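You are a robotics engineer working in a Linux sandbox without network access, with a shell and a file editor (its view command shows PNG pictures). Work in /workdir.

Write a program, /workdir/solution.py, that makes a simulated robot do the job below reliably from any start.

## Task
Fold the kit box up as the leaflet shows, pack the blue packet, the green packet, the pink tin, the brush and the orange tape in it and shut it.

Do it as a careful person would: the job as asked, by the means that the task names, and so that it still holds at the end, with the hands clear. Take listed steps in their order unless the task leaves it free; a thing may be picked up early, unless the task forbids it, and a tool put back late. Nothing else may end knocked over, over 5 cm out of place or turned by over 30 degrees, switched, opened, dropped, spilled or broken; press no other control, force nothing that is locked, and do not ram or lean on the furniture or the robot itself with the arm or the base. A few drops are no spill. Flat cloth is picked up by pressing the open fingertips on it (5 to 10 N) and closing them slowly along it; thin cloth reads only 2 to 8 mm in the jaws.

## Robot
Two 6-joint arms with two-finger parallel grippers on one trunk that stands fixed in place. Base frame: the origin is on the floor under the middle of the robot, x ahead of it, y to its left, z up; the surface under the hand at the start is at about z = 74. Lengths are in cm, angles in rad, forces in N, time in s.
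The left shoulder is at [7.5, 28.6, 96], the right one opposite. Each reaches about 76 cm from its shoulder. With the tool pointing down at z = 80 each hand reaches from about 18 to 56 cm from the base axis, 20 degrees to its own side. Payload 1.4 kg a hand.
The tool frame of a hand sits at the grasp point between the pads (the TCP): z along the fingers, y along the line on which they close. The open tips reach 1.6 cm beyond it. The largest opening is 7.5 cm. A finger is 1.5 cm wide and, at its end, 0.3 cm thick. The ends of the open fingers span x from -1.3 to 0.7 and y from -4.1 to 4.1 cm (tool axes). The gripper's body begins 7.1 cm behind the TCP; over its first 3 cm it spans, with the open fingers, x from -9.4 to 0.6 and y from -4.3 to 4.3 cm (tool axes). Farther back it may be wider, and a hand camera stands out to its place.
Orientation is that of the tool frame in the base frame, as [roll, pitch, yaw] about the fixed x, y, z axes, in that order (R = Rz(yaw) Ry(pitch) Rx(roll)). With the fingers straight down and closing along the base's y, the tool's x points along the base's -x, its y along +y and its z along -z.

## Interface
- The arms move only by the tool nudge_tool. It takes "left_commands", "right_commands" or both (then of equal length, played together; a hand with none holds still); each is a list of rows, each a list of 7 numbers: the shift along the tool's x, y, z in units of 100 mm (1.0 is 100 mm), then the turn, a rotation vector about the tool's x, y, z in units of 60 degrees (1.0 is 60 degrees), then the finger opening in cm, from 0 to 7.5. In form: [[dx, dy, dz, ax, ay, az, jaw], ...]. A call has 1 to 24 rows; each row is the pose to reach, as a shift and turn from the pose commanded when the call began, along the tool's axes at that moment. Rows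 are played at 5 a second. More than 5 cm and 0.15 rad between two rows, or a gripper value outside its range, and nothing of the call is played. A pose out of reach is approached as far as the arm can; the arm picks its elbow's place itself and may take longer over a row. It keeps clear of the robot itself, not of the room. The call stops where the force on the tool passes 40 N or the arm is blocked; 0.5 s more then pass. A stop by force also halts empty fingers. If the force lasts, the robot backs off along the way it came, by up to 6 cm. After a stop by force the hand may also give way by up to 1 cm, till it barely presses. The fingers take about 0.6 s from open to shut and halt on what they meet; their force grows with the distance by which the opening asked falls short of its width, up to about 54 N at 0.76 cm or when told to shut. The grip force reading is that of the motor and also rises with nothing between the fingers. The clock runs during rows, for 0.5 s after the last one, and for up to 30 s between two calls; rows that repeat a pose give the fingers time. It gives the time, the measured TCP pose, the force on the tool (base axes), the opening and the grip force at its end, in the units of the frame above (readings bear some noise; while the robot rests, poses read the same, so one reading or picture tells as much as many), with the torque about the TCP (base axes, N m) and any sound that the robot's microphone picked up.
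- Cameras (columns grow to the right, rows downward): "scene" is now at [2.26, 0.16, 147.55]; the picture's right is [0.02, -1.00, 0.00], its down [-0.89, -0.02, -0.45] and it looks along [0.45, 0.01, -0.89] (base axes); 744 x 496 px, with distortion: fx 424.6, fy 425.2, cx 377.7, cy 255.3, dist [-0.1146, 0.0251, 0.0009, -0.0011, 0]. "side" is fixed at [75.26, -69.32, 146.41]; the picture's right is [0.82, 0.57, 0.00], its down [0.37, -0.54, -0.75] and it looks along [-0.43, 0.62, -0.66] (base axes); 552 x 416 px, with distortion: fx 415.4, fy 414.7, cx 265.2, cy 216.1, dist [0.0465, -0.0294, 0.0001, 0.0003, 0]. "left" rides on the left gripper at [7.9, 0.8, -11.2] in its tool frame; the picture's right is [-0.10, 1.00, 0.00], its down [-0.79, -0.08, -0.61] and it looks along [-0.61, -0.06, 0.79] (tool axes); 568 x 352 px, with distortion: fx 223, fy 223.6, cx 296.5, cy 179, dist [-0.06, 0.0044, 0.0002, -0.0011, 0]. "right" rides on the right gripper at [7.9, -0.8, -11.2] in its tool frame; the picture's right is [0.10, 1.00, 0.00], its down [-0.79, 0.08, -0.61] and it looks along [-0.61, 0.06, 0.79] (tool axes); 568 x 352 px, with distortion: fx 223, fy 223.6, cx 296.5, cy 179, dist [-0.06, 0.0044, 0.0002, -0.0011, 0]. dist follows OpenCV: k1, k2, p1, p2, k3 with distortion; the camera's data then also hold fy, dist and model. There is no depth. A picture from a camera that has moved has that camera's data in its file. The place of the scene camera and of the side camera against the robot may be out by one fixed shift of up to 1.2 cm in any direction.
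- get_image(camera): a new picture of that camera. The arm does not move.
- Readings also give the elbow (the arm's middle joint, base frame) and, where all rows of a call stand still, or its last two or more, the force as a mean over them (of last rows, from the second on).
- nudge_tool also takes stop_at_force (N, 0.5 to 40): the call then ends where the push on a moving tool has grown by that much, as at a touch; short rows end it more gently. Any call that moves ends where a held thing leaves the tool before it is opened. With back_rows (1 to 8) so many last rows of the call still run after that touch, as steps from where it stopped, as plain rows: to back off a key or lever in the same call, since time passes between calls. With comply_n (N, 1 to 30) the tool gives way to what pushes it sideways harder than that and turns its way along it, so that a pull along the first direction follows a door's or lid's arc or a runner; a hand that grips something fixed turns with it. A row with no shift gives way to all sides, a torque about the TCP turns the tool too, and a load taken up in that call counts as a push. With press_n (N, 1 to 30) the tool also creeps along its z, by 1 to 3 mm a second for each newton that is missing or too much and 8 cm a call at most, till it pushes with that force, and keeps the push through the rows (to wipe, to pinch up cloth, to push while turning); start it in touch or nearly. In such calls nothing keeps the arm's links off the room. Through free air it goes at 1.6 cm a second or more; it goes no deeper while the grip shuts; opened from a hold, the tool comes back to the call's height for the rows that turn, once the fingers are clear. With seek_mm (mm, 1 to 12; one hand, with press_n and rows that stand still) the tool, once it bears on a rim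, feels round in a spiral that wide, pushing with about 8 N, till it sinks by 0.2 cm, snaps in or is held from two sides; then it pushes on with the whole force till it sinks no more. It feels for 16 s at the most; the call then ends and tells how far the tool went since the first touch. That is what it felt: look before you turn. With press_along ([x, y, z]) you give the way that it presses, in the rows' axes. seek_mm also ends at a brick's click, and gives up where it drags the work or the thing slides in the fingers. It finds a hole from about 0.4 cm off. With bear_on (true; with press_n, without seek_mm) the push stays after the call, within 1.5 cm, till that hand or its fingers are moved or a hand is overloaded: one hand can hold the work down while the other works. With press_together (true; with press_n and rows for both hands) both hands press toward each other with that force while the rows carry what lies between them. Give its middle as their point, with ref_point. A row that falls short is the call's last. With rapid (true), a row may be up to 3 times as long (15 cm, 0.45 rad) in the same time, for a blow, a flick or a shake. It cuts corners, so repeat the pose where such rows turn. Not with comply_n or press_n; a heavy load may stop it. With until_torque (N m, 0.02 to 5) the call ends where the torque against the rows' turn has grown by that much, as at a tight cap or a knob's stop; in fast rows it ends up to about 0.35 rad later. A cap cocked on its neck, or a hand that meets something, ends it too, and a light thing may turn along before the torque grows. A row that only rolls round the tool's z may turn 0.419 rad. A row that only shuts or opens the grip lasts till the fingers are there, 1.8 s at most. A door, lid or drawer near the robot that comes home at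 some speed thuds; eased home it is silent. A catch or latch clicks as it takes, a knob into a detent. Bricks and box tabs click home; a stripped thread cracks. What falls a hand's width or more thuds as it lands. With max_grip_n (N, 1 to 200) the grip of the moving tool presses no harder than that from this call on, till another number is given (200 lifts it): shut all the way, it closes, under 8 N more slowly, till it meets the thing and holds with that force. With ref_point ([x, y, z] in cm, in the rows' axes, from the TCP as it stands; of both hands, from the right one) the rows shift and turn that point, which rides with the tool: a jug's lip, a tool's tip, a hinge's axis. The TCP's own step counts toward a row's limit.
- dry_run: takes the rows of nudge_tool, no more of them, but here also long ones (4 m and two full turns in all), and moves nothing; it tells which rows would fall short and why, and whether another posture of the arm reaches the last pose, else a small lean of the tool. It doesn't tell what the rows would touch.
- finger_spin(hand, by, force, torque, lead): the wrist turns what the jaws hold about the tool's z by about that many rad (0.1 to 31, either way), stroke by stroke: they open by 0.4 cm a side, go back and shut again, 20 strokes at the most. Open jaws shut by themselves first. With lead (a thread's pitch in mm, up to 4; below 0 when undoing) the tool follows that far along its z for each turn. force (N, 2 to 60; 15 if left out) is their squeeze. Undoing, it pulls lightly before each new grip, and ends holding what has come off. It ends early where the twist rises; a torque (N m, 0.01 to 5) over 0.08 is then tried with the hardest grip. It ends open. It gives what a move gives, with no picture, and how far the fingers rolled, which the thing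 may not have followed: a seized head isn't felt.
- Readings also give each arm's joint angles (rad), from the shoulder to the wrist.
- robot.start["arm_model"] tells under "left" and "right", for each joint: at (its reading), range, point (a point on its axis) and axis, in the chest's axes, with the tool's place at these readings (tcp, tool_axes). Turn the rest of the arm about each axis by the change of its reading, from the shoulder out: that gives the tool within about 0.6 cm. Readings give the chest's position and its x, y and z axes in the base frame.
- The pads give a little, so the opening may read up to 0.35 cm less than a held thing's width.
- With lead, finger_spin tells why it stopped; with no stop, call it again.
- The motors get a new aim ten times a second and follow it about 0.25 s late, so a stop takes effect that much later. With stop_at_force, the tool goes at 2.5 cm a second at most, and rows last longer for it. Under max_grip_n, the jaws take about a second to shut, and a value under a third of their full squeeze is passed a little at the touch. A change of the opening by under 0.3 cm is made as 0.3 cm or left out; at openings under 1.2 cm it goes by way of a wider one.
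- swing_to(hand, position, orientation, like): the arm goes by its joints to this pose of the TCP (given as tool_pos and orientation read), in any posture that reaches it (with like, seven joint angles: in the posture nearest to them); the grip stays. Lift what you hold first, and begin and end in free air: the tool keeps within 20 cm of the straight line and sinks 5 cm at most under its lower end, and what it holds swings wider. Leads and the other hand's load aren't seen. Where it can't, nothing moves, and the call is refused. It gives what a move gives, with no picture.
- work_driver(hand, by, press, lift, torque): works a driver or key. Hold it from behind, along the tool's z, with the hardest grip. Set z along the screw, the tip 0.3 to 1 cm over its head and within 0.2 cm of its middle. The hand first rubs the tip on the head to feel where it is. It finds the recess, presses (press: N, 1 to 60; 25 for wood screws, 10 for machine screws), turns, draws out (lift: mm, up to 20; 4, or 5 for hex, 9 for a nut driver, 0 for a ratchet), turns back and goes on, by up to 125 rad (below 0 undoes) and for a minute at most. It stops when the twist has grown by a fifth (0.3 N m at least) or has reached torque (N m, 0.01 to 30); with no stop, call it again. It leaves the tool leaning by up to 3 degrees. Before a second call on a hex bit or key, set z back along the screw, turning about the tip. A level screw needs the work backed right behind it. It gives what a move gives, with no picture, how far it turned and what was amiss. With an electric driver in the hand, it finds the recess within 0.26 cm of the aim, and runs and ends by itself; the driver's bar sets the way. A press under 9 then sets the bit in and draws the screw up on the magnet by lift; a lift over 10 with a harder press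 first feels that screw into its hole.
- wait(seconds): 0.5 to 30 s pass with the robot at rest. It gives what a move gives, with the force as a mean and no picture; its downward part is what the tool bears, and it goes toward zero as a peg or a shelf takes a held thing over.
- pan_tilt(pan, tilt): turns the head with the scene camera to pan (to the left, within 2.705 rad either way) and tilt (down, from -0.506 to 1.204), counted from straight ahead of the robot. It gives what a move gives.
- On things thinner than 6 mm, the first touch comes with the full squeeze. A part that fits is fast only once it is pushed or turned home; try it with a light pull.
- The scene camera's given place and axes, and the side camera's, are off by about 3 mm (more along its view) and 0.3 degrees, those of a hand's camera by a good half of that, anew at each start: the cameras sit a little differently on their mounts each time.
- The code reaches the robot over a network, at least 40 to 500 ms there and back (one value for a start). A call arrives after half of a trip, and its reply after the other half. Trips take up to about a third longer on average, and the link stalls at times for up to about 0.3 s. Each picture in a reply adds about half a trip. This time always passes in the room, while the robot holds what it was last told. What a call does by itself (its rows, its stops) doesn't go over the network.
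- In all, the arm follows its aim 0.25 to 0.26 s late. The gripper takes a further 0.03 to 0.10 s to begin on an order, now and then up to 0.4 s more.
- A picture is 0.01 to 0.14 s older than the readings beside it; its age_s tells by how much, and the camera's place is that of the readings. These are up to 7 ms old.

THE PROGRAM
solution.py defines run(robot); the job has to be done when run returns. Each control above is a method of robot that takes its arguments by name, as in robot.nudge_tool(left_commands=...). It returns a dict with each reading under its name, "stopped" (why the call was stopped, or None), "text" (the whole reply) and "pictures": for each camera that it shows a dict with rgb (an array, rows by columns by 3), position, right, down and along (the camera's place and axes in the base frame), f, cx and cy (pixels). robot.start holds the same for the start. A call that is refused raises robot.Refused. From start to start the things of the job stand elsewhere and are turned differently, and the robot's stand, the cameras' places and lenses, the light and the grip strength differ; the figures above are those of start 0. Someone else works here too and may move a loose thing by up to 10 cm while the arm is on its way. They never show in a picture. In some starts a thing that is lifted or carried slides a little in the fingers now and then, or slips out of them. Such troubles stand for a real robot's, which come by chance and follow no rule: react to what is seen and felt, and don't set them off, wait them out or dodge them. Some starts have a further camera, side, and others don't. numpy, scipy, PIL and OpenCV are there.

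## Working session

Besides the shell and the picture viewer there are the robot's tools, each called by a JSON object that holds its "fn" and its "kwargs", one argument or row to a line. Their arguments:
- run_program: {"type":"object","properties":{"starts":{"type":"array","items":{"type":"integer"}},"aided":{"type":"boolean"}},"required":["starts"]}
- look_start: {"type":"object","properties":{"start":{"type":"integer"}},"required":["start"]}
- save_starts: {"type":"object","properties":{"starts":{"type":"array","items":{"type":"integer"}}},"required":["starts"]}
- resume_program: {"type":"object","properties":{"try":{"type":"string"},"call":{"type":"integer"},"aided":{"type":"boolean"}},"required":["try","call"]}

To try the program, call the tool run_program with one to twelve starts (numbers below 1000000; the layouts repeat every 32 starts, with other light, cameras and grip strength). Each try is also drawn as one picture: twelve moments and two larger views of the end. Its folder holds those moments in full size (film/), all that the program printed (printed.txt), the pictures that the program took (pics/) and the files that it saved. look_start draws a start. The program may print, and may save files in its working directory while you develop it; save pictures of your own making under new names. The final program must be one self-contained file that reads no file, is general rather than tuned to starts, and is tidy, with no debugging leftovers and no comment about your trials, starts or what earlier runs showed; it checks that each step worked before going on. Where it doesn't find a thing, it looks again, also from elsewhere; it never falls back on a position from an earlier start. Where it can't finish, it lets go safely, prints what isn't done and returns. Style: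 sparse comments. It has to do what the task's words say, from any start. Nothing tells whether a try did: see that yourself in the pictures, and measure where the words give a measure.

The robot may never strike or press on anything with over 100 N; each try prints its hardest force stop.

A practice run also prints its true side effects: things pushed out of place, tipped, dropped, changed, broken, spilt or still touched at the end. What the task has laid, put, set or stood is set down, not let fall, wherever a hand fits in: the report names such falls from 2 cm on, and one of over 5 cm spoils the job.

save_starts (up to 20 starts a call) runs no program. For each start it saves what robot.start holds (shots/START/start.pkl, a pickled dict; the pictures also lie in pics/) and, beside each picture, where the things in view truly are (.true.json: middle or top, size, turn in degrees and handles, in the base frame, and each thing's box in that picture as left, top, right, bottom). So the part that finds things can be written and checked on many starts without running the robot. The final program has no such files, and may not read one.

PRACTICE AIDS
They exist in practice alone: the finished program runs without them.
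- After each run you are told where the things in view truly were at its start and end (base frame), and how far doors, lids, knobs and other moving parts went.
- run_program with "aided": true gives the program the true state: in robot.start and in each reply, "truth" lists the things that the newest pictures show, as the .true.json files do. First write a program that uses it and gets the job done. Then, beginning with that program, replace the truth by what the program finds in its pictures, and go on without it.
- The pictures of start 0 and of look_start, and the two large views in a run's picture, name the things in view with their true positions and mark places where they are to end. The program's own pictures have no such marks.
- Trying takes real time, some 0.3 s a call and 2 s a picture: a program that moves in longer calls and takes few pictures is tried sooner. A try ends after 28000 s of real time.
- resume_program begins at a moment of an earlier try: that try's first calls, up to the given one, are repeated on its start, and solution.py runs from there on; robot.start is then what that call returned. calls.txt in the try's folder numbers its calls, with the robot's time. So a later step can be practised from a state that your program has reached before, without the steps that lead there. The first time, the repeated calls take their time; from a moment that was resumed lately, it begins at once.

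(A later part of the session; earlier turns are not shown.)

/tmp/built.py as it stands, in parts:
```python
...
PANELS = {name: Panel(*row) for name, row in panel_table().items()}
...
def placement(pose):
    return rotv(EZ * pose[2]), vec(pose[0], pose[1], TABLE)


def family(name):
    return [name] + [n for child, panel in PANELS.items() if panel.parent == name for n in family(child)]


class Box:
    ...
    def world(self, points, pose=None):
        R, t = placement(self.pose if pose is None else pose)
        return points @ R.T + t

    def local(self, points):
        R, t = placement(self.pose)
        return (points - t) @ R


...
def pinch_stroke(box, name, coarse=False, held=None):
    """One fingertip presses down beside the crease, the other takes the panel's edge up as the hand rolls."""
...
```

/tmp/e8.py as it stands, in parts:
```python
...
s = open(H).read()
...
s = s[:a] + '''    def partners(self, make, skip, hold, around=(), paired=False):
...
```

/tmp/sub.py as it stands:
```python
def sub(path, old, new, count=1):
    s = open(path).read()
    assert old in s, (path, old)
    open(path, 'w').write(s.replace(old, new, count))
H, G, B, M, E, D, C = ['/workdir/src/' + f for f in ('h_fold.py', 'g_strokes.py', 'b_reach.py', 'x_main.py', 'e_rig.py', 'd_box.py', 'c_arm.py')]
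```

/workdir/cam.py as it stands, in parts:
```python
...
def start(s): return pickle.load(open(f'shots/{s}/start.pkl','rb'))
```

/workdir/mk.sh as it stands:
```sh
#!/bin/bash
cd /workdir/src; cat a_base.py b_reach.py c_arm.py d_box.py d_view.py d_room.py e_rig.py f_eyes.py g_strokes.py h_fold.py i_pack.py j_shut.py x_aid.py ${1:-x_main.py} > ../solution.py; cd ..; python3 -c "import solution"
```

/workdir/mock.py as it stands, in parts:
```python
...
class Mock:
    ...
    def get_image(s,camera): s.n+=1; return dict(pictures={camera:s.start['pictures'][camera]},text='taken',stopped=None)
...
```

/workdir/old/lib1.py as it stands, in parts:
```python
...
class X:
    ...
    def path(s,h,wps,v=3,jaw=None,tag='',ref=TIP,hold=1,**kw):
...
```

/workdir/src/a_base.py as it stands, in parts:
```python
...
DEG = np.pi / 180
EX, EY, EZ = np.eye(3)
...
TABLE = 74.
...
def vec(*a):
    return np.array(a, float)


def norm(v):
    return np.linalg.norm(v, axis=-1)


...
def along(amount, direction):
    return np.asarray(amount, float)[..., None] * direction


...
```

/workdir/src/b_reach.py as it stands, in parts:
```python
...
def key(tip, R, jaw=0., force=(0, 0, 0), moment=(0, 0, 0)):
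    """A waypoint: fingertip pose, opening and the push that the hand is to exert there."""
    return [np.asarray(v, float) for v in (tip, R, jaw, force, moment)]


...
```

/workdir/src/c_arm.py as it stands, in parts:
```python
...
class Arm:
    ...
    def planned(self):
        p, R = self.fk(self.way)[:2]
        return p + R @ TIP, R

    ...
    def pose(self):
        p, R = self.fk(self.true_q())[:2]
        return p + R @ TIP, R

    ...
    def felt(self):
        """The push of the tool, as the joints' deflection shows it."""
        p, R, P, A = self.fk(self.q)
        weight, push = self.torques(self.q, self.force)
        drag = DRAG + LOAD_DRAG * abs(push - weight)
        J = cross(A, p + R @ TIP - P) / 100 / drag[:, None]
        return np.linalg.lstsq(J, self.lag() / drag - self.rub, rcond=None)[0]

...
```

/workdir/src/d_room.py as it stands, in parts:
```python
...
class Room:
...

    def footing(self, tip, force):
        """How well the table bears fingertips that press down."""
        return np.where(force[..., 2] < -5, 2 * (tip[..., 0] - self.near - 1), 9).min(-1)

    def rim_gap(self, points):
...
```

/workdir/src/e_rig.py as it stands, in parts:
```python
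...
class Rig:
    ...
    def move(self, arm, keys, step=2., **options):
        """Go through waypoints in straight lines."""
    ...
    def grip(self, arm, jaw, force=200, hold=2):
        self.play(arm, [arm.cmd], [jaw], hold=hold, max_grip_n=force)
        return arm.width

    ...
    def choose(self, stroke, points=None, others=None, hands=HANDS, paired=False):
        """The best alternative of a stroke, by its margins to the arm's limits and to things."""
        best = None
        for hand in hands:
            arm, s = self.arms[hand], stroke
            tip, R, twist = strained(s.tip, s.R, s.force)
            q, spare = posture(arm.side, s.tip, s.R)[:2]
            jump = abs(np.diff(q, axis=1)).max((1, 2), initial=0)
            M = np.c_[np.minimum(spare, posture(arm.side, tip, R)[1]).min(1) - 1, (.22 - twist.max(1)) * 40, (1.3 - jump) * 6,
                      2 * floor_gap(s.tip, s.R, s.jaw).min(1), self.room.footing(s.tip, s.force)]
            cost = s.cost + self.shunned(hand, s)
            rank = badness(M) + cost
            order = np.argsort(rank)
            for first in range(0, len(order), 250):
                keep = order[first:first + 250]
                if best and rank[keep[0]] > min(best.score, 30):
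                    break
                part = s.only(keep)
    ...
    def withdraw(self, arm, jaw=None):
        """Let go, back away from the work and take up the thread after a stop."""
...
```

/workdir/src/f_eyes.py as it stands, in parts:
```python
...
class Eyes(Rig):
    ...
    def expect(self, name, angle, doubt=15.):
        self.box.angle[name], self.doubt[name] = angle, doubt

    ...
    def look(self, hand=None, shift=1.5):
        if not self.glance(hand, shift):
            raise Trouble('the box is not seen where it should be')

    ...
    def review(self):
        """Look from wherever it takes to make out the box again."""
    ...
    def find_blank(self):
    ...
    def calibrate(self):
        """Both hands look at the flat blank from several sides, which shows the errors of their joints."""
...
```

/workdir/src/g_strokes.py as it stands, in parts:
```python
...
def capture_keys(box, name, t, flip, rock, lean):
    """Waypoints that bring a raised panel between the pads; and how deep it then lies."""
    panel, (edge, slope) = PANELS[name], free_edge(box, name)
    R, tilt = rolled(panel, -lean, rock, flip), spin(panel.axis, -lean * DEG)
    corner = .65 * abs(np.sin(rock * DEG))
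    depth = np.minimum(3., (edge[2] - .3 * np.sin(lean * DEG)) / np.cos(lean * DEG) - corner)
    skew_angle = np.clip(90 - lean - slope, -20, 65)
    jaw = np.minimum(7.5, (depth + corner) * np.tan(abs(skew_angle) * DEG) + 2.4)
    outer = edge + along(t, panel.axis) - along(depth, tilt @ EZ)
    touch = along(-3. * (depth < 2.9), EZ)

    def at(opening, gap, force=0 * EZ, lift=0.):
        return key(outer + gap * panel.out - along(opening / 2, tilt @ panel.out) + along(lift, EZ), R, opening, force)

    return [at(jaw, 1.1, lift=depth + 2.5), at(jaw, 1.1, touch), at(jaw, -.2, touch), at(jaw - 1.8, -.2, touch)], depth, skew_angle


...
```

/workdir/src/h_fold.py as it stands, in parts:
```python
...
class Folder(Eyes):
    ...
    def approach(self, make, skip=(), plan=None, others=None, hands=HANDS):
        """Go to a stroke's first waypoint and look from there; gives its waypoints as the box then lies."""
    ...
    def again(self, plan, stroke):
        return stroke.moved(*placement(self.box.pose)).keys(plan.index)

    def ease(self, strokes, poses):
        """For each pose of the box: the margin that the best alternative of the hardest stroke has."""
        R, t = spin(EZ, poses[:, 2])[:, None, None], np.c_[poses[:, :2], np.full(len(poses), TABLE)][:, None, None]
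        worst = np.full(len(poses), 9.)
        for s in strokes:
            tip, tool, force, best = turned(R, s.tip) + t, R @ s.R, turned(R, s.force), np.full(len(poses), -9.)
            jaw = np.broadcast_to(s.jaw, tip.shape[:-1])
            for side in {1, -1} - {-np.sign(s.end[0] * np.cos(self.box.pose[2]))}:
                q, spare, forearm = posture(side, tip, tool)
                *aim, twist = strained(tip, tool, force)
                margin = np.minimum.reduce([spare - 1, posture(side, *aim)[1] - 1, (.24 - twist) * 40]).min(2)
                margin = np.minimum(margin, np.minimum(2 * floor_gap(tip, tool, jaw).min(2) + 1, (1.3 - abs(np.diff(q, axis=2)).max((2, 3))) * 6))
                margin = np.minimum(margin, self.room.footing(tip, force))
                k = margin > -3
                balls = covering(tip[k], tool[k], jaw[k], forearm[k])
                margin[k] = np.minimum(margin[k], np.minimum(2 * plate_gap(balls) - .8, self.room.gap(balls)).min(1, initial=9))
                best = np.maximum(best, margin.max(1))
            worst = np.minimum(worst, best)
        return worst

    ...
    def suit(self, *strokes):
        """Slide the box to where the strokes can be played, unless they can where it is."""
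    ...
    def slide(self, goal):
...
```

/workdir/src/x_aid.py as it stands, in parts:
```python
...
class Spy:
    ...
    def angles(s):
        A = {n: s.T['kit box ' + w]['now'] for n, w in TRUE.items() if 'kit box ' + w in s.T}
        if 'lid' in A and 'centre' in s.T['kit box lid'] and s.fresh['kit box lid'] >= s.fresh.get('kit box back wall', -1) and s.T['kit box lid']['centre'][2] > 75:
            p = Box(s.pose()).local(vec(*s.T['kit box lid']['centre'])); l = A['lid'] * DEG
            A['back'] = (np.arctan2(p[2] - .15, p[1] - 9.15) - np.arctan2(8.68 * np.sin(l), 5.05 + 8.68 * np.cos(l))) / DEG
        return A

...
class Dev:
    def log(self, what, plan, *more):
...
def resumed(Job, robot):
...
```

{"fn": "run_program", "kwargs": {
  "starts": [27,12],
  "aided": true
}}

```text
start 27: the program crashed; ended at 1745 s after 987 calls; force stops 0; side effects: none; picture: runs/065_start27/film.png
truly, at the start (base frame, cm): kit box middle [44.3, -5.6, 74.1], turned 5.0 degrees; blue packet middle [36.0, -42.2, 74.9], turned -77.0 degrees; kit box inside top [44.3, -5.4, 74.3], turned 5.0 degrees; green packet middle [52.5, -47.4, 74.9], turned 61.0 degrees; pink tin middle [57.8, -34.0, 74.8], turned 19.0 degrees; brush middle [42.0, 37.0, 74.9], turned -46.0 degrees; orange tape middle [62.8, 32.6, 74.9], turned -150.0 degrees; kit box lid flap middle [41.6, 28.0, 74.1], turned to 0.0 degrees (shut 90.0, open 0.0); kit box left lid wing middle [30.8, 16.7, 74.1], turned to 0.0 degrees (shut 90.0, open 0.0); kit box lid middle [42.5, 17.3, 74.1], turned to 0.0 degrees (shut 90.0, open 0.0); kit box left front ear middle [32.6, -18.3, 74.1], turned to -0.0 degrees (shut 90.0, open 0.0); kit box inner wall middle [45.7, -23.0, 74.1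], turned to -0.0 degrees (shut 90.0, open 0.0); kit box right lid wing middle [54.1, 18.6, 74.1], turned to 0.0 degrees (shut 90.0, open 0.0); kit box wall top middle [45.4, -20.1, 74.1], turned to -0.0 degrees (shut 90.0, open 0.0); kit box left back ear middle [30.7, 5.1, 74.1], turned to 0.0 degrees (shut 90.0, open 0.0)
truly, at the end (base frame, cm): kit box middle [46.6, -9.9, 74.1], turned 14.0 degrees; blue packet middle [39.9, -7.4, 75.2], turned 104.0 degrees; kit box inside top [46.6, -9.7, 74.3], turned 14.0 degrees; green packet middle [50.3, -4.8, 75.2], turned 104.0 degrees; pink tin middle [50.0, -11.7, 75.1], turned 133.0 degrees; brush middle [45.3, -6.3, 75.2], turned -76.0 degrees; orange tape middle [62.8, 32.6, 74.9], turned -150.0 degrees; kit box lid flap middle [38.8, 21.8, 76.0], turned to 60.2 degrees (shut 90.0, open 0.0); kit box left front ear middle [41.7, -20.2, 76.7], turned to 89.6 degrees (shut 90.0, open 0.0); kit box left side middle [36.7, -12.3, 76.7], turned to 89.1 degrees (shut 90.0, open 0.0); kit box wall top middle [48.7, -18.5, 79.3], turned to 80.1 degrees (shut 90.0, open 0.0); kit box left lid wing middle [31.7, 10.4, 76.1], turned to 92.5 degrees (shut 90.0, open 0.0); kit box front wall middle [48.8, -18.8, 76.7], turned to 89.5 degrees (shut 90.0, open 0.0); kit box inner wall middle [48.6, -18.1, 76.9], turned to 99.0 degrees (shut 90.0, open 0.0); kit box lid middle [41.1, 12.4, 74.2], turned to -0.0 degrees (shut 90.0, open 0.0)
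truly, parts that move: kit box lid flap turns from 90 (shut) to 0 (open) degrees: 0 at the start, 0 to 117.6 on the way, 60.2 at the end; kit box left lid wing turns from 90 (shut) to 0 (open) degrees: 0 at the start, 0 to 172 on the way, 92.5 at the end; kit box lid turns from 90 (shut) to 0 (open) degrees: 0 at the start, -0.3 to 1.6 on the way, -0 at the end; kit box left front ear turns from 90 (shut) to 0 (open) degrees: -0 at the start, -75.4 to 169.3 on the way, 89.6 at the end; kit box inner wall turns from 90 (shut) to 0 (open) degrees: -0 at the start, -1.5 to 109.4 on the way, 99 at the end; kit box right lid wing turns from 90 (shut) to 0 (open) degrees: 0 at the start, 0 to 172 on the way, 92.9 at the end; kit box wall top turns from 90 (shut) to 0 (open) degrees: -0 at the start, -0 to 97.5 on the way, 80.1 at the end; kit box left back ear turns from 90 (shut) to 0 (open) degrees: 0 at the start, -75.3 to 165.4 on the way, 86.4 at the end
-10.  13.] [-0.1 -0.4 -0.8]  w+ 92/93
547 1031s flatten l m4.6 wing- | [ 46. -10.  13.] [-0.1 -0.6 -0.6]  w- 90/92
checkpoint wings call 549
562 1069s carry r m6.0 blue packet 12 1.12 4.46 4.46 [-5.7  4.1  0.9] | [ 46. -10.  13.] [-0.1 -0.4 -0.8]  
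568 1078s packed None blue packet [-5.5  4.1] | [ 46. -10.  13.] [-0.1 -0.5 -0.8]  
578 1100s carry r m2.0 green packet 0 0.79 3.96 3.96 [4.7 4.1 0.5] | [ 47. -10.  13.] [ 0.1 -0.3 -0.6]  
582 1104s packed None green packet [4.9 4.3] | [ 47. -10.  13.] [ 0.  -0.3 -0.6]  
592 1126s carry r m0.8 pink tin 12 2.77 4.5 4.5 [ 3.  -2.6  0.3] | [ 46. -10.  13.] [-0.  -0.4 -0.7]  
packing the pink tin: the pink tin is not found
634 1194s review None | [ 46. -10.  13.] [-0.1 -0.5 -0.7]  w- 94/92
661 1239s carry l m6.0 brush 24 0.44 2.92 2.92 [-0.3  4.   0.9] | [ 47. -10.  13.] [-0.  -0.5 -0.6]  
packing the brush: the brush is not found
703 1306s review None | [ 47. -10.  13.] [-0.1 -0.5 -0.7]  
packing the brush: the brush is not found
740 1363s review None | [ 46. -10.  13.] [-0.1 -0.5 -0.7]  
packing the brush: the brush is not found
774 1416s review None | [ 46. -10.  13.] [-0.1 -0.5 -0.7]  
packing the brush: the brush is not found
811 1472s review None | [ 46. -10.  13.] [-0.1 -0.5 -0.7]  
packing the brush: the brush is not found
845 1524s review None | [ 46. -10.  13.] [-0.1 -0.5 -0.7]  
packing the brush: the brush is not found
882 1582s review None | [ 46. -10.  13.] [-0.1 -0.5 -0.7]  
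packing the brush: the brush is not found
916 1634s review None | [ 46. -10.  13.] [-0.1 -0.5 -0.7]  
packing the brush: the brush is not found
950 1686s review None | [ 46. -10.  13.] [-0.1 -0.5 -0.7]  
packing the brush: the brush is not found
987 1744s review None | [ 46. -10.  13.] [-0.1 -0.5 -0.7]  
Traceback (most recent call last):
  File "solution.py", line 2175, in run
    f(); job.checkpoint(n)
    ~^^
  File "solution.py", line 1976, in pack_all
    self.pack(name)
    ~~~~~~~~~^^^^^^
  File "solution.py", line 1972, in pack
    self.persist('packing the ' + name, lambda: self.packed(name), step, 9)
    ~~~~~~~~~~~~^^^^^^^^^^^^^^^^^^^^^^^^^^^^^^^^^^^^^^^^^^^^^^^^^^^^^^^^^^^
  File "solution.py", line 1648, in persist
    raise Trouble(what + ' is not done')
<run_path>.Trouble: packing the brush is not done

start 12: the program crashed; ended at 622 s after 344 calls; force stops 3, the hardest at 40 N; side effects: none; picture: runs/065_start12/film.png
truly, at the start (base frame, cm): kit box middle [40.5, -7.0, 74.1], turned 1.0 degrees; blue packet middle [65.3, -30.3, 74.9], turned -83.0 degrees; kit box inside top [40.5, -6.9, 74.3], turned 1.0 degrees; green packet middle [30.5, -34.2, 74.9], turned -124.0 degrees; pink tin middle [51.6, -34.0, 74.8], turned 94.0 degrees; brush middle [43.1, 39.7, 74.9], turned -75.0 degrees; orange tape middle [44.0, 49.0, 74.9], turned 101.0 degrees; kit box lid flap middle [39.8, 26.7, 74.1], turned to 0.0 degrees (shut 90.0, open 0.0); clamp bar middle [55.0, -74.0, 74.5], turned 0.0 degrees; kit box left lid wing middle [28.3, 16.0, 74.1], turned to 0.0 degrees (shut 90.0, open 0.0); kit box inner wall middle [40.8, -24.5, 74.1], turned to -0.0 degrees (shut 90.0, open 0.0); kit box lid middle [40.0, 15.9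, 74.1], turned to 0.0 degrees (shut 90.0, open 0.0); kit box wall top middle [40.7, -21.6, 74.1], turned to -0.0 degrees (shut 90.0, open 0.0); kit box left front ear middle [28.0, -19.0, 74.1], turned to -0.0 degrees (shut 90.0, open 0.0); kit box front wall middle [40.7, -18.7, 74.1], turned to -0.0 degrees (shut 90.0, open 0.0); kit box right lid wing middle [51.7, 16.5, 74.1], turned to 0.0 degrees (shut 90.0, open 0.0)
truly, at the end (base frame, cm): kit box middle [22.6, -0.2, 74.2], turned -18.0 degrees; blue packet middle [65.3, -30.3, 74.9], turned -83.0 degrees; kit box inside top [22.7, -0.1, 74.3], turned -18.0 degrees; green packet middle [30.5, -34.2, 74.9], turned -124.0 degrees; pink tin middle [51.6, -34.0, 74.8], turned 94.0 degrees; brush middle [43.1, 39.7, 74.9], turned -75.0 degrees; orange tape middle [44.0, 49.0, 74.9], turned 101.0 degrees; kit box lid flap middle [33.0, 31.8, 74.2], turned to 0.0 degrees (shut 90.0, open 0.0); kit box left lid wing middle [18.7, 25.5, 74.2], turned to 1.1 degrees (shut 90.0, open 0.0); kit box lid middle [29.7, 21.6, 74.1], turned to 0.0 degrees (shut 90.0, open 0.0); kit box inner wall middle [17.2, -16.8, 74.2], turned to 0.0 degrees (shut 90.0, open 0.0); kit box left back ear middle [15.8, 14.3, 76.6], turned to -0.8 degrees (shut 90.0, open 0.0); kit box right front ear middle [31.0, -15.3, 74.4], turned to 0.4 degrees (shut 90.0, open 0.0); kit box wall top middle [18.1, -14.1, 74.1], turned to 0.1 degrees (shut 90.0, open 0.0); kit box front wall middle [19.0, -11.4, 74.2], turned to -0.1 degrees (shut 90.0, open 0.0); kit box right lid wing middle [40.9, 18.3, 74.2], turned to 0.2 degrees (shut 90.0, open 0.0)
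truly, parts that move: kit box lid flap turns from 90 (shut) to 0 (open) degrees: 0 at the start, 0 to 0.1 on the way, 0 at the end; kit box left lid wing turns from 90 (shut) to 0 (open) degrees: 0 at the start, 0 to 1.7 on the way, 1.1 at the end; kit box inner wall turns from 90 (shut) to 0 (open) degrees: -0 at the start, -0 to -0 on the way, 0 at the end; kit box lid turns from 90 (shut) to 0 (open) degrees: 0 at the start, -0.1 to 0 on the way, 0 at the end; kit box wall top turns from 90 (shut) to 0 (open) degrees: -0 at the start, -0 to 0.2 on the way, 0.1 at the end; kit box left front ear turns from 90 (shut) to 0 (open) degrees: -0 at the start, -6.5 to 1.2 on the way, -0.9 at the end; kit box front wall turns from 90 (shut) to 0 (open) degrees: -0 at the start, -0.1 to 2 on the way, -0.1 at the end; kit box right lid wing turns from 90 (shut) to 0 (open) degrees: 0 at the start, 0 to 0.2 on the way, 0.2 at the end
ide- [145.] 0.23 | [41. -6.  3.] [0.6 0.4 0.1]  s- 74/74
206 366s slide r m4.7 [40.7 -5.7  0.1] [36.7 -5.7 -0.1] | [38. -6. -3.] [ 0.4  0.5 -0.3]  
218 389s pinch r m2.1 side+ 5.94 3.55 | [37. -5. -5.] [ 0.4  0.4 -0.3]  s+ 10/5
230 411s pinch r m1.9 side+ 6.21 3.78 | [36. -5. -7.] [ 0.4  0.4 -0.6]  
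242 433s pinch r m1.9 side+ 6.1 2.68 | [35. -5. -8.] [ 0.5  0.4 -0.2]  
254 454s pinch r m1.9 side+ 5.99 3.19 | [ 34.  -4. -10.] [ 0.5  0.4 -0. ]  
266 477s pinch r m1.9 side+ 6.1 2.81 | [ 33.  -4. -11.] [ 0.6  0.5 -0.4]  
278 499s pinch r m1.9 side+ 6.17 2.32 | [ 32.  -3. -13.] [0.5 0.4 0.1]  
290 521s pinch r m1.9 side+ 6.03 2.38 | [ 31.  -3. -14.] [ 0.6  0.4 -0.4]  
302 543s pinch r m1.9 side+ 6.17 3.17 | [ 30.  -2. -15.] [ 0.6  0.4 -0.4]  
    308 stopped in row 2 (right hand): the held thing left the tool; the commanded pose is now the measured one
folding the side+: the right arm stopped in row 2 (right hand): the held thing left the tool; the commanded pose is now the measured one
315 562s review None | [ 28.  -1. -17.] [ 0.7  0.4 -0.1]  
    322 stopped in row 7 (right hand): the force on the tool passed its limit at 40 N (the readings are from after the stop); the commanded pose is now the measured one
folding the side+: the right arm stopped in row 7 (right hand): the force on the tool passed its limit at 40 N (the readings are from after the stop); the commanded pose is now the measured one
330 594s review None | [ 27.  -1. -17.] [ 0.7  0.5 -0.4]  s+ 13/8
folding the side+: the panel is not between the fingers
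343 618s review None | [ 23.   0. -18.] [ 0.7  0.5 -0.2]  s- 65~73
folding the side+: no posture for the stroke
344 618s review None | [ 23.   0. -18.] [ 0.7  0.4 -0.2]  
Traceback (most recent call last):
  File "solution.py", line 2175, in run
    f(); job.checkpoint(n)
    ~^^
  File "solution.py", line 1799, in sides
    self.fold(name, 70)
    ~~~~~~~~~^^^^^^^^^^
  File "solution.py", line 1658, in fold
    self.persist('folding the ' + name, lambda: self.box.angle[name] > enough, step, 12, [name])
    ~~~~~~~~~~~~^^^^^^^^^^^^^^^^^^^^^^^^^^^^^^^^^^^^^^^^^^^^^^^^^^^^^^^^^^^^^^^^^^^^^^^^^^^^^^^^
  File "solution.py", line 1648, in persist
    raise Trouble(what + ' is not done')
<run_path>.Trouble: folding the side+ is not done
```

```bash
cd /workdir; ls -ld --time-style=full-iso runs/06[5-9]*/solution.py runs/06[5-9]*/printed.txt
```

```text
-rw-r--r-- 1 agent agent   4483 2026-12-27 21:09:24.238153405 +0000 runs/065_start12/printed.txt
-rw-r--r-- 1 agent agent 112482 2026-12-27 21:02:05.291378626 +0000 runs/065_start12/solution.py
-rw-r--r-- 1 agent agent   6302 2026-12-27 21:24:07.816533799 +0000 runs/065_start27/printed.txt
-rw-r--r-- 1 agent agent 112482 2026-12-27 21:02:07.893328047 +0000 runs/065_start27/solution.py
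```

```bash
cd /workdir; head -52 runs/065_start27/printed.txt | cut -c1-200; echo; head -22 runs/065_start12/printed.txt | cut -c1-220
```

```text
42 53s cal None [ 29.2 100.  -58.   59. ] [66.6 -5.3  0.2] {'blue ': 0.5, 'green': 0.5, 'pink ': 0.5, 'orang': 0.6, 'brush': 0.5} | [44. -6.  4.] [-0.1 -0.3 -1. ]  
checkpoint cal call 43
51 70s slide l m5.5 [44.2 -5.9  0.1] [42.2 -5.9  0.1] | [43. -6.  4.] [-0.1 -0.3 -0.8]  
58 78s slide l m5.5 [43.3 -5.9  0.1] [41.3 -5.9  0.1] | [42. -6.  4.] [-0.2 -0.4 -0.7]  
71 107s pinch r m1.1 side- 6.37 3.56 | [42. -6.  4.] [-0.1 -0.3 -1. ]  
83 127s pinch r m0.5 side- 6.44 4.93 | [42. -6.  4.] [-0.1 -0.3 -0.9]  s- 16/16
95 147s pinch r m0.8 side- 6.16 4.43 | [43. -6.  5.] [-0.1 -0.4 -0.1]  s- 26/28
108 175s roll l m0.9 side- [145.] 0.29 | [43. -7.  3.] [-0.2 -0.3 -0.6]  s- 73/74
118 197s slide r m4.7 [42.7 -6.9  0.1] [36.7 -6.9 -0.1] | [37. -7. -3.]   
130 220s pinch r m1.9 side+ 6.23 3.49 | [37. -6. -4.]   s+ 10/9
142 242s pinch r m1.9 side+ 6.41 1.37 | [35. -6. -6.]   s+ 15/17
154 263s pinch r m1.9 side+ 6.23 4.46 | [34. -6. -7.]   s+ 21/27
165 281s roll r m0.2 side+ [145.] 0.29 | [34. -5. -8.]   s+ 72/73
checkpoint sides call 166
179 306s flatten l m0.4 side+ | [34. -5. -9.]   s+ 82/83 fe+ -29/-26 be+ -24/-24
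189 327s slide r m1.0 [34.  -5.2 -0.1] [38.  -5.2 -0.1] | [38. -5. -9.]   
203 360s flatten l m3.6 side- | [38. -5. -9.] [-0.2 -0.4 -0.9]  s- 87/86 fe- -37/-38 be- -37/-38
checkpoint flat call 204
219 393s pinch r m1.9 inner 6.26 4.5 | [38. -5. -9.]   inn 4/3
231 414s pinch r m1.9 inner 6.44 4.82 | [38. -4. -9.]   
243 435s pinch r m1.9 inner 6.48 5.04 | [38. -4. -8.]   inn 13/9
255 456s pinch r m1.9 inner 6.16 4.61 | [38. -4. -8.]   inn 17/14
263 469s slide r m4.0 [37.7 -3.8 -0.1] [39.7 -9.8  0.3] | [ 39. -10.  14.]   
278 500s ear l m0.2 back ear+ [130.] 0.22 | [ 39. -10.  14.]   be+ 65/66
288 519s slide l m2.1 [ 39.2 -10.3   0.2] [35.2 -1.3  0.1] | [35. -1.  7.] [-0.1 -0.3 -0.4]  inn 12~14
303 552s ear l m0.9 back ear+ [170.] 0.29 | [35. -1. 11.] [-0.1 -0.3 -0.1]  be+ 82/82
314 577s slide r m3.2 [35.1 -0.9  0.2] [43.1 -3.9  0.5] | [43. -4. 26.]   
330 616s ear r m0.1 back ear- [170.] 0.22 | [43. -4. 26.]   be- 86/87
340 635s slide r m4.1 [42.9 -4.3  0.4] [36.9 -7.3  0. ] | [37. -7.  4.] [-0.1 -0.3 -0.4]  
357 673s ear r m2.7 front ear+ [170.] 0.29 | [37. -7.  3.]   fe+ 84/83
367 692s slide r m5.5 [36.8 -7.2  0. ] [38.8 -7.2  0.3] | [38. -7. 16.]   
383 729s ear r m2.6 front ear- [170.] 0.22 | [38. -7. 16.]   fe- 90/89
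checkpoint ears call 384
401 760s raise r m3.2 | [38. -8. 16.] [-0.1 -0.3 -0.8]  fro 44/44 inn 23/22
412 777s tuck r m4.2 0.01 [-0.2 -8.1  2.1] 2.12 47.2 | [38. -7. 16.]   fro 44/90 inn 23/158 fe+ 83/90
413 780s rock r m4.2 1.62 | [38. -7. 16.]   inn 23/167
414 782s rock r m4.2 1.37 | [38. -7. 16.]   inn 23/171 bac 0/3
415 784s rock r m4.2 0.86 | [38. -7. 16.]   inn 23/180
    420 heard: click, click
420 792s stroke r m4.2 9 0.9 [-0.1 -8.7  2.9] [  1.1  -0.5 -24.2] | [38. -7. 16.]   bac 0/-0
425 797s tucked r m4.2 True True | [39. -8. 16.] [-0.2 -0.3 -0.7]  fro 89/90 inn 175/179 s+ 88~84 fe- 95/90
checkpoint front call 427
440 828s pinch l m1.9 wing+ 5.72 3.85 | [39. -8. 17.] [-0.1 -0.4 -0.9]  inn 180~179 s+ 90/89 fe+ 90~90 w+ 11/11 s- 90/89 fe- 90~90
452 849s pinch l m1.9 wing+ 5.69 3.71 | [38. -9. 20.] [-0.1 -0.3 -0.3]  w+ 19/21
463 867s roll l m0.5 wing+ [151.] 0.22 | [40. -8. 22.]   w+ 79/79
472 885s slide r m6.0 [39.7 -8.2  0.4] [47.7 -8.2  0.2] | [47. -8. 15.]   
485 913s pinch l m0.9 wing- 5.94 4.28 | [47. -8. 15.] [-0.2 -0.4 -0.1]  w- 20/17
    494 the left forearm leant on something, up to 5 N
496 936s roll l m0.3 wing- [151.] 0.18 | [ 46. -11.  12.] [-0.2 -0.3 -0.9]  w- 78/78
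508 960s pinch l m1.9 flap 5.65 3.53 | [ 46. -11.  12.] [-0.2 -0.4 -0.8]  fla 11/14
519 976s roll l m4.7 flap [118.] 0.22 | [ 46. -10.  13.] [-0.2 -0.5 -0.8]  fla 59/60
checkpoint flaps call 520

43 58s cal None [ 24.5  95.  -55.5  61.2] [66.5 11.4 11. ] {'blue ': 0.9, 'green': 0.9, 'pink ': 1.0, 'orang': 1.1, 'brush': 0.7} | [41. -7.  1.] [ 0.6  0.4 -0.2]  
checkpoint cal call 44
52 76s slide l m5.5 [41.1 -6.6  0. ] [39.1 -6.6  0. ] | [40. -7.  1.] [ 0.7  0.3 -0.1]  
59 84s slide l m6.3 [40.4 -6.6  0. ] [38.4 -9.6  0. ] | [39. -9.  2.] [ 0.6  0.3 -0.1]  
73 116s pinch r m1.9 side- 6.71 4.45 | [39. -9.  2.] [ 0.4  0.5 -0.3]  
85 137s pinch r m1.9 side- 6.73 4.86 | [39. -9.  2.] [ 0.5  0.4 -0.2]  s- 10/13
97 158s pinch r m1.9 side- 6.55 4.54 | [41. -8.  2.] [0.5 0.4 0.2]  s- 20/21
    105 stopped in row 2 (right hand): the force on the tool passed its limit at 40 N (the readings are from after the stop); the commanded pose is now the measured one
folding the side-: the right arm stopped in row 2 (right hand): the force on the tool passed its limit at 40 N (the readings are from after the stop); the commanded pose is now the measured one
112 187s review None | [43. -8.  3.] [ 0.6  0.5 -0.1]  s- 11/14
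119 198s slide r m5.6 [42.5 -7.7  0.1] [40.5 -7.7  0.1] | [42. -8.  3.] [ 0.5  0.4 -0. ]  
126 207s slide r m6.3 [41.6 -7.9  0.1] [39.6 -4.9  0.1] | [40. -6.  2.] [ 0.5  0.4 -0.7]  
138 229s pinch r m1.9 side- 6.43 4.63 | [42. -6.  3.] [ 0.5  0.5 -0.3]  s- 23/24
147 248s slide l m5.5 [41.7 -5.9  0. ] [39.7 -5.9  0. ] | [41. -6.  3.] [ 0.7  0.4 -0.2]  
161 280s pinch r m1.9 side- 4.97 3.73 | [43. -6.  3.] [0.5 0.4 0.2]  s- 40/41
170 299s slide l m5.5 [42.8 -5.6  0.1] [38.8 -5.6  0.1] | [41. -5.  3.] [ 0.7  0.4 -0.6]  
    175 stopped in row 4 (left hand): the force on the tool passed its limit at 40 N (the readings are from after the stop); the commanded pose is now the measured one
folding the side-: the left arm stopped in row 4 (left hand): the force on the tool passed its limit at 40 N (the readings are from after the stop); the commanded pose is now the measured one
183 320s review None | [41. -5.  3.] [ 0.6  0.5 -0.5]  
195 343s roll l m1.0 side- [145.] 0.23 | [41. -6.  3.] [0.6 0.4 0.1]  s- 74/74
206 366s slide r m4.7 [40.7 -5.7  0.1] [36.7 -5.7 -0.1] | [38. -6. -3.] [ 0.4  0.5 -0.3]  
218 389s pinch r m2.1 side+ 5.94 3.55 | [37. -5. -5.] [ 0.4  0.4 -0.3]  s+ 10/5
```

```bash
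cd /workdir; cat > /tmp/p.py <<'E'

class Trial(Dev, Job):
    def probe(self, name, squeeze, tweak=None, trace=True):
        plan, keys = self.approach(lambda: pinch_stroke(self.box, name), family(name))
        arm = plan.arm; panel = PANELS[name]; R0, t0 = placement(self.box.pose)
        def say(tag, k):
            if not trace: return
            self.robot.get_image(camera=arm.name); tip, R = arm.pose(); y = R0.T @ R[:, 1]; y *= np.sign(y @ panel.out); c = self.box.local(tip); e = R0.T @ (tip - k[0])
            print('  ', self.robot.n, tag, 'w %.2f sq %.0f' % (arm.width, arm.squeeze), 'roll %.1f' % (np.arcsin(y[2]) / DEG), 'foot', np.round([(c - y * arm.width / 2) @ panel.out, (c - y * arm.width / 2)[2]], 2).tolist(),
                  'outer', np.round([(c + y * arm.width / 2) @ panel.out, (c + y * arm.width / 2)[2]], 2).tolist(), 'err', e, 'felt', R0.T @ arm.felt(), 'A %.1f' % self.robot.angles().get(name, -1), (self.robot.pose() - self.box.pose)[:2])
        print(name, plan.hand, 'tool', R0.T @ keys[1][1][:, 0], R0.T @ keys[1][1][:, 2], self.box.local(keys[2][0]), arm.q)
        self.move(arm, keys[:2]); say('above', keys[1])
        self.move(arm, keys[2:3], step=1.); say('touch', keys[2])
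        self.move(arm, keys[3:4], step=1.); say('press', keys[3])
        held = self.grip(arm, 0, squeeze, hold=3); say('grip', keys[3])
        rolling = [key(tip, R, 0, force, moment) for tip, R, jaw, force, moment in self.again(plan, pinch_stroke(self.box, name, held=held + .1))[4:]]
        for k in rolling:
            self.move(arm, [k], step=1.5); say('roll', k)
        tip, R = arm.planned()
        self.move(arm, [key(tip, R, 0, -4 * EZ)], hold=0)
        self.grip(arm, 7.5)
        self.move(arm, [key(tip + 2.5 * EZ, R, 7.5), key(keys[0][0] + EZ, keys[0][1], 7.5)])
        self.expect(name, self.box.angle[name] + 5, 9); self.look(plan.hand); self.log('pinch', plan, name, held)


def run(robot):
    job, at = resumed(Trial, robot)
    job.slide(vec(35, -6, -.05))
    for sq in (17, 12, 22): job.probe('side+', sq)
    print(job.error.reshape(3, 12)[1:, :6] / DEG, job.error[6:9])
E
./mk.sh /tmp/p.py
```

```text
(no output)
```

{"fn": "resume_program", "kwargs": {
  "try": "065_start12",
  "call": 44,
  "aided": true
}}

```text
start 12: the program ran to its end; ended at 171 s after 81 calls; force stops 0; side effects: none; picture: runs/066_start12/film.png
truly, at the start (base frame, cm): kit box middle [40.5, -7.0, 74.1], turned 1.0 degrees; blue packet middle [65.3, -30.3, 74.9], turned -83.0 degrees; kit box inside top [40.5, -6.9, 74.3], turned 1.0 degrees; green packet middle [30.5, -34.2, 74.9], turned -124.0 degrees; pink tin middle [51.6, -34.0, 74.8], turned 94.0 degrees; brush middle [43.1, 39.7, 74.9], turned -75.0 degrees; orange tape middle [44.0, 49.0, 74.9], turned 101.0 degrees; kit box lid flap middle [39.8, 26.7, 74.1], turned to 0.0 degrees (shut 90.0, open 0.0); clamp bar middle [55.0, -74.0, 74.5], turned 0.0 degrees; kit box left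 lid wing middle [28.3, 16.0, 74.1], turned to 0.0 degrees (shut 90.0, open 0.0); kit box inner wall middle [40.8, -24.5, 74.1], turned to -0.0 degrees (shut 90.0, open 0.0); kit box lid middle [40.0, 15.9, 74.1], turned to 0.0 degrees (shut 90.0, open 0.0); kit box wall top middle [40.7, -21.6, 74.1], turned to -0.0 degrees (shut 90.0, open 0.0); kit box left front ear middle [28.0, -19.0, 74.1], turned to -0.0 degrees (shut 90.0, open 0.0); kit box front wall middle [40.7, -18.7, 74.1], turned to -0.0 degrees (shut 90.0, open 0.0); kit box right lid wing middle [51.7, 16.5, 74.1], turned to 0.0 degrees (shut 90.0, open 0.0)
truly, at the end (base frame, cm): kit box middle [34.1, -6.7, 74.1], turned -3.0 degrees; blue packet middle [65.3, -30.3, 74.9], turned -83.0 degrees; kit box inside top [34.1, -6.5, 74.3], turned -3.0 degrees; green packet middle [30.5, -34.2, 74.9], turned -124.0 degrees; pink tin middle [51.6, -34.0, 74.8], turned 94.0 degrees; brush middle [43.1, 39.7, 74.9], turned -75.0 degrees; orange tape middle [44.0, 49.0, 74.9], turned 101.0 degrees; kit box right front ear middle [45.9, -19.1, 75.1], turned to 0.0 degrees (shut 90.0, open 0.0); kit box right side middle [46.6, -7.4, 75.1], turned to 22.3 degrees (shut 90.0, open 0.0); kit box front wall middle [33.4, -18.4, 74.2], turned to 0.2 degrees (shut 90.0, open 0.0); kit box wall top middle [33.2, -21.2, 74.2], turned to -0.0 degrees (shut 90.0, open 0.0); kit box inner wall middle [33.1, -24.1, 74.2], turned to 0.0 degrees (shut 90.0, open 0.0); kit box right back ear middle [47.3, 4.3, 75.1], turned to 0.2 degrees (shut 90.0, open 0.0); kit box back wall middle [34.8, 5.1, 74.1], turned to -0.0 degrees (shut 90.0, open 0.0); kit box left front ear middle [20.7, -17.6, 74.2], turned to 0.1 degrees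 (shut 90.0, open 0.0); kit box left side middle [21.4, -5.9, 74.2], turned to 0.1 degrees (shut 90.0, open 0.0)
truly, parts that move: kit box lid flap turns from 90 (shut) to 0 (open) degrees: 0 at the start, 0 to 0 on the way, 0 at the end; kit box left lid wing turns from 90 (shut) to 0 (open) degrees: 0 at the start, 0 to 0 on the way, 0 at the end; kit box inner wall turns from 90 (shut) to 0 (open) degrees: -0 at the start, -0 to -0 on the way, 0 at the end; kit box lid turns from 90 (shut) to 0 (open) degrees: 0 at the start, 0 to 0 on the way, -0 at the end; kit box wall top turns from 90 (shut) to 0 (open) degrees: -0 at the start, -0 to -0 on the way, -0 at the end; kit box left front ear turns from 90 (shut) to 0 (open) degrees: -0 at the start, -0 to 0.1 on the way, 0.1 at the end; kit box front wall turns from 90 (shut) to 0 (open) degrees: -0 at the start, -0 to 0.2 on the way, 0.2 at the end; kit box right lid wing turns from 90 (shut) to 0 (open) degrees: 0 at the start, 0 to 0 on the way, 0 at the end
1.1]
   82 above w 7.51 sq 0 roll -3.7 foot [8.13, 0.99] outer [15.62, 0.5] err [-0.2  0.1 -0.3] felt [-0.1 -0.1  1.3] A 2.9 [-0.5 -0.3]
   84 touch w 7.51 sq 0 roll -3.5 foot [8.24, 0.1] outer [15.73, -0.36] err [-0.1  0.1 -0.2] felt [-0.2 -0.1  1.4] A 2.9 [-0.5 -0.3]
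   86 press w 7.43 sq 0 roll -3.4 foot [8.32, -0.05] outer [15.74, -0.49] err [-0.1  0.1 -0.3] felt [  1.5   0.3 -19.1] A 2.9 [-0.5 -0.3]
   88 grip w 6.01 sq 10 roll -2.6 foot [9.3, -0.22] outer [15.3, -0.5] err [ 0.2  0.2 -0.4] felt [  1.5   0.3 -18.3] A 3.5 [-0.3 -0.4]
   90 roll w 5.98 sq 8 roll 1.7 foot [9.28, -0.22] outer [15.26, -0.04] err [ 0.8  0.3 -0.4] felt [  1.4   0.2 -18.4] A 9.0 [-0.3 -0.4]
   92 roll w 5.80 sq 7 roll 14.1 foot [9.5, -0.11] outer [15.12, 1.31] err [ 0.9  0.4 -0.4] felt [  1.6   0.1 -17.4] A 20.5 [-0.3 -0.4]
   94 roll w 4.34 sq 0 roll 23.8 foot [9.81, 0.02] outer [13.78, 1.77] err [ 0.6  0.5 -0.6] felt [  0.2  -0.5 -11.5] A 5.4 [-0.2 -0.4]
   96 roll w 0.05 sq 0 roll 30.0 foot [9.76, 0.15] outer [9.8, 0.18] err [-1.1  0.1 -1.8] felt [-0.6 -0.8 -5.3] A 5.4 [-0.5 -0.5]
101 142s pinch r m1.9 side+ 6.01 | [36. -6. -3.] [0.5 0.4 0.1]  s+ 8/5
side+ right tool [-0. -1.  0.] [-0.1 -0.  -1. ] [12.1 -7.   0.1] [ 0.4  0.9  1.1  1.2  1.5 -1.1]
   106 above w 7.45 sq 0 roll -3.8 foot [8.19, 0.99] outer [15.62, 0.5] err [-0.2 -0.1 -0.3] felt [-0.   0.1  1.7] A 5.4 [-0.5 -0.4]
   108 touch w 7.45 sq 0 roll -3.4 foot [8.3, 0.22] outer [15.74, -0.22] err [-0.1 -0.1 -0.1] felt [-0.2  0.2  2. ] A 5.4 [-0.5 -0.4]
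   110 press w 7.42 sq 0 roll -3.4 foot [8.31, -0.04] outer [15.71, -0.49] err [-0.1  0.  -0.3] felt [  1.1   0.3 -15.2] A 5.4 [-0.5 -0.4]
   112 grip w 4.70 sq 19 roll -2.4 foot [10.19, -0.18] outer [14.88, -0.38] err [ 0.4  0.2 -0.3] felt [  0.7   0.4 -14.8] A 7.3 [-0.6 -0.3]
   114 roll w 4.70 sq 20 roll 3.6 foot [10.19, -0.15] outer [14.88, 0.15] err [ 1.7  0.2 -0.3] felt [ -0.    0.7 -14.1] A 13.5 [-0.6 -0.3]
   116 roll w 4.70 sq 19 roll 15.8 foot [10.22, 0.01] outer [14.74, 1.29] err [ 1.7  0.3 -0.2] felt [ -0.5   0.5 -12.3] A 25.6 [-0.6 -0.3]
   118 roll w 4.39 sq 19 roll 24.7 foot [9.8, 0.24] outer [13.79, 2.07] err [ 1.2  0.4 -0.1] felt [ -0.8   0.3 -12.1] A 35.0 [-1.2 -0.3]
   120 roll w 3.82 sq 19 roll 33.8 foot [9.36, 0.71] outer [12.53, 2.83] err [0.6 0.3 0.1] felt [-0.7 -0.  -9.2] A 45.4 [-2.  -0.3]
125 171s pinch r m1.9 side+ 4.7 | [35. -6. -4.] [ 0.6  0.4 -0.7]  s+ 24/22
[[ 0.6 -1.1  0.8 -2.8  2.5 -1.3]
 [-0.3  1.  -1.7  0.1 -0.1  2. ]] [ 0.9 -0.5 -0.4]
```

```bash
cd /workdir; cat runs/066*/printed.txt | head -24
```

```text
resumed /workdir/ck/065_start12_cal.pkl
51 69s slide r m5.6 [41.1 -6.6  0. ] [35.  -6.  -0.1] | [38. -6.  0.] [0.5 0.4 0.1]  
side+ right tool [-0.  1.  0.] [-0.1 -0.  -1. ] [12.1 -7.   0.1] [0.3 0.9 1.2 1.1 1.6 1.8]
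   57 above w 7.43 sq 0 roll -3.8 foot [8.25, 0.88] outer [15.66, 0.38] err [-0.2 -0.1 -0.4] felt [-0.1 -0.2  1.3] A 0.2 [-0.5 -0.4]
   59 touch w 7.43 sq 0 roll -3.4 foot [8.38, 0.11] outer [15.8, -0.34] err [-0.  -0.1 -0.2] felt [-0.2 -0.1  1.3] A 0.2 [-0.5 -0.4]
   61 press w 7.36 sq 0 roll -3.3 foot [8.48, -0.08] outer [15.83, -0.5] err [ 0.  -0.1 -0.3] felt [  0.8  -0.  -20. ] A 0.2 [-0.5 -0.4]
   63 grip w 5.89 sq 14 roll -2.6 foot [9.56, -0.21] outer [15.44, -0.48] err [ 0.4 -0.2 -0.4] felt [  0.5  -0.1 -19.8] A 0.0 [-0.2 -0.5]
   65 roll w 5.87 sq 15 roll 2.3 foot [9.6, -0.21] outer [15.46, 0.02] err [ 1.1 -0.1 -0.4] felt [  1.    0.2 -19.9] A 5.9 [-0.2 -0.5]
   67 roll w 4.66 sq 0 roll 14.4 foot [9.96, -0.1] outer [14.47, 1.06] err [ 0.9 -0.2 -0.5] felt [  1.2  -0.4 -16.9] A 2.9 [-0.2 -0.5]
   69 roll w 1.91 sq 0 roll 22.3 foot [10.32, 0.01] outer [12.08, 0.74] err [ 0.  -0.3 -1.1] felt [ -0.8  -1.3 -10.1] A 2.9 [ 0.  -0.6]
   71 roll w 0.02 sq 0 roll 29.4 foot [9.64, 0.11] outer [9.66, 0.11] err [-1.2 -0.8 -1.8] felt [-1.5 -1.  -5.2] A 2.9 [-0.6 -0.9]
76 105s pinch r m1.9 side+ 5.89 | [37. -6. -1.] [ 0.5  0.4 -0.5]  s+ 5/3
side+ right tool [ 0. -1.  0.] [-0.1  0.  -1. ] [12.1 -7.   0.1] [ 0.5  1.   1.   1.2  1.5 -1.1]
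   82 above w 7.51 sq 0 roll -3.7 foot [8.13, 0.99] outer [15.62, 0.5] err [-0.2  0.1 -0.3] felt [-0.1 -0.1  1.3] A 2.9 [-0.5 -0.3]
   84 touch w 7.51 sq 0 roll -3.5 foot [8.24, 0.1] outer [15.73, -0.36] err [-0.1  0.1 -0.2] felt [-0.2 -0.1  1.4] A 2.9 [-0.5 -0.3]
   86 press w 7.43 sq 0 roll -3.4 foot [8.32, -0.05] outer [15.74, -0.49] err [-0.1  0.1 -0.3] felt [  1.5   0.3 -19.1] A 2.9 [-0.5 -0.3]
   88 grip w 6.01 sq 10 roll -2.6 foot [9.3, -0.22] outer [15.3, -0.5] err [ 0.2  0.2 -0.4] felt [  1.5   0.3 -18.3] A 3.5 [-0.3 -0.4]
   90 roll w 5.98 sq 8 roll 1.7 foot [9.28, -0.22] outer [15.26, -0.04] err [ 0.8  0.3 -0.4] felt [  1.4   0.2 -18.4] A 9.0 [-0.3 -0.4]
   92 roll w 5.80 sq 7 roll 14.1 foot [9.5, -0.11] outer [15.12, 1.31] err [ 0.9  0.4 -0.4] felt [  1.6   0.1 -17.4] A 20.5 [-0.3 -0.4]
   94 roll w 4.34 sq 0 roll 23.8 foot [9.81, 0.02] outer [13.78, 1.77] err [ 0.6  0.5 -0.6] felt [  0.2  -0.5 -11.5] A 5.4 [-0.2 -0.4]
   96 roll w 0.05 sq 0 roll 30.0 foot [9.76, 0.15] outer [9.8, 0.18] err [-1.1  0.1 -1.8] felt [-0.6 -0.8 -5.3] A 5.4 [-0.5 -0.5]
101 142s pinch r m1.9 side+ 6.01 | [36. -6. -3.] [0.5 0.4 0.1]  s+ 8/5
side+ right tool [-0. -1.  0.] [-0.1 -0.  -1. ] [12.1 -7.   0.1] [ 0.4  0.9  1.1  1.2  1.5 -1.1]
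   106 above w 7.45 sq 0 roll -3.8 foot [8.19, 0.99] outer [15.62, 0.5] err [-0.2 -0.1 -0.3] felt [-0.   0.1  1.7] A 5.4 [-0.5 -0.4]
```

```bash
cd /workdir; python3 - <<'E'
import sys; sys.path.append('/tmp')
from sub import *
R='/workdir/src/d_room.py'
sub(G,"""    depth = np.minimum(3., (edge[2] - .3 * np.sin(lean * DEG)) / np.cos(lean * DEG) - corner)
""","""    hover = .45 * (edge[2] > 1.7)
    depth = np.minimum(3., (edge[2] - hover - .3 * np.sin(lean * DEG)) / np.cos(lean * DEG) - corner)
""")
sub(G,"    touch = along(-3. * (depth < 2.9), EZ)\n","    touch = -3. * EZ * (not hover)\n")
sub(R,'''    def footing(self, tip, force):
        """How well the table bears fingertips that press down."""
        return np.where(force[..., 2] < -5, 2 * (tip[..., 0] - self.near - 1), 9).min(-1)
''','''    def footing(self, tip, R, jaw, force):
        """How well the table bears fingertips that press down, or feel their way along it."""
        inside = tip[..., 0] - self.near - 1 - abs(R[..., 0, 1]) * jaw / 2 * (force[..., 2] > -5)
        return np.where((force[..., 2] < -2.5) & (tip[..., 2] < TABLE + 2.5), 2 * inside, 9).min(-1)
''')
sub(E,"self.room.footing(s.tip, s.force)","self.room.footing(s.tip, s.R, s.jaw, s.force)")
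sub(H,"self.room.footing(tip, force)","self.room.footing(tip, tool, jaw, force)")
E
cat > /tmp/p.py <<'E'

class Trial(Dev, Job):
    def probe(self, name, policy):
        plan, keys = self.approach(lambda: pinch_stroke(self.box, name), family(name))
        arm = plan.arm; a0 = self.robot.angles().get(name, -1); p0 = self.robot.pose()
        self.move(arm, keys[:2])
        self.move(arm, keys[2:4], step=1.)
        z = self.box.local(arm.pose()[0] - keys[3][0] + self.box.world(0 * EZ))[2]
        if policy[0] == 'F':
            held = self.grip(arm, 0, policy[1], hold=3); jaws = [0] * 4
        else:
            held = self.grip(arm, keys[3][2] - policy[1], 200, hold=3); jaws = held - .2 - np.array(policy[2])
        sq = arm.squeeze
        if held > keys[3][2] - 3.2:
            rolling = [key(tip, R, j, force, moment) for j, (tip, R, jaw, force, moment) in zip(jaws, self.again(plan, pinch_stroke(self.box, name, held=held + .1 - (policy[0] == 'P') * .4))[4:])]
            self.move(arm, rolling, step=1.5)
        end, sq2 = arm.width, arm.squeeze
        tip, R = arm.planned(); out = placement(self.box.pose)[0] @ PANELS[name].out
        self.move(arm, [key(tip, R, arm.jaw, -3 * EZ)], hold=0)
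        self.move(arm, [key(tip + .9 * out + .5 * EZ, R, min(7.5, end + 2.2))], max_grip_n=200)
        self.move(arm, [key(tip + 2.5 * EZ + out, R, 7.5), key(keys[0][0] + EZ, keys[0][1], 7.5)])
        self.expect(name, self.box.angle[name] + 8, 9); self.look(plan.hand)
        a1 = self.robot.angles().get(name, -1)
        print('PINCH', policy, name, plan.hand[0], 'z %.2f held %.2f sq %.0f end %.2f sq %.0f' % (z, held, sq, end, sq2), 'A %.0f -> %.0f' % (a0, a1), 'est %.0f' % self.box.angle[name], 'drift %.1f' % norm((self.robot.pose() - p0)[:2]))
        return a1

POL = [('F', 17), ('F', 22), ('P', 1.3, (.1, .6, 1., 1.2)), ('F', 26), ('P', 1.1, (.3, .9, 1.4, 1.6))]

def run(robot):
    job, at = resumed(Trial, robot)
    job.find_blank(); job.calibrate(); job.log('cal', None)
    k = int(abs(robot.start['left_tool_pos'][0]) * 100 + robot.start['right_contact_force'][0] * 10)
    for name in ('side+', 'wing+', 'flap', 'side-', 'wing-'):
        k += 1
        try:
            for i in range(3):
                job.suit(pinch_stroke(job.box, name, True))
                if job.probe(name, POL[k % 5]) > 16: break
        except Trouble as t:
            print(t)
            for arm in job.arms.values(): job.withdraw(arm)
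            job.review()
E
./mk.sh /tmp/p.py
```

```text
(no output)
```

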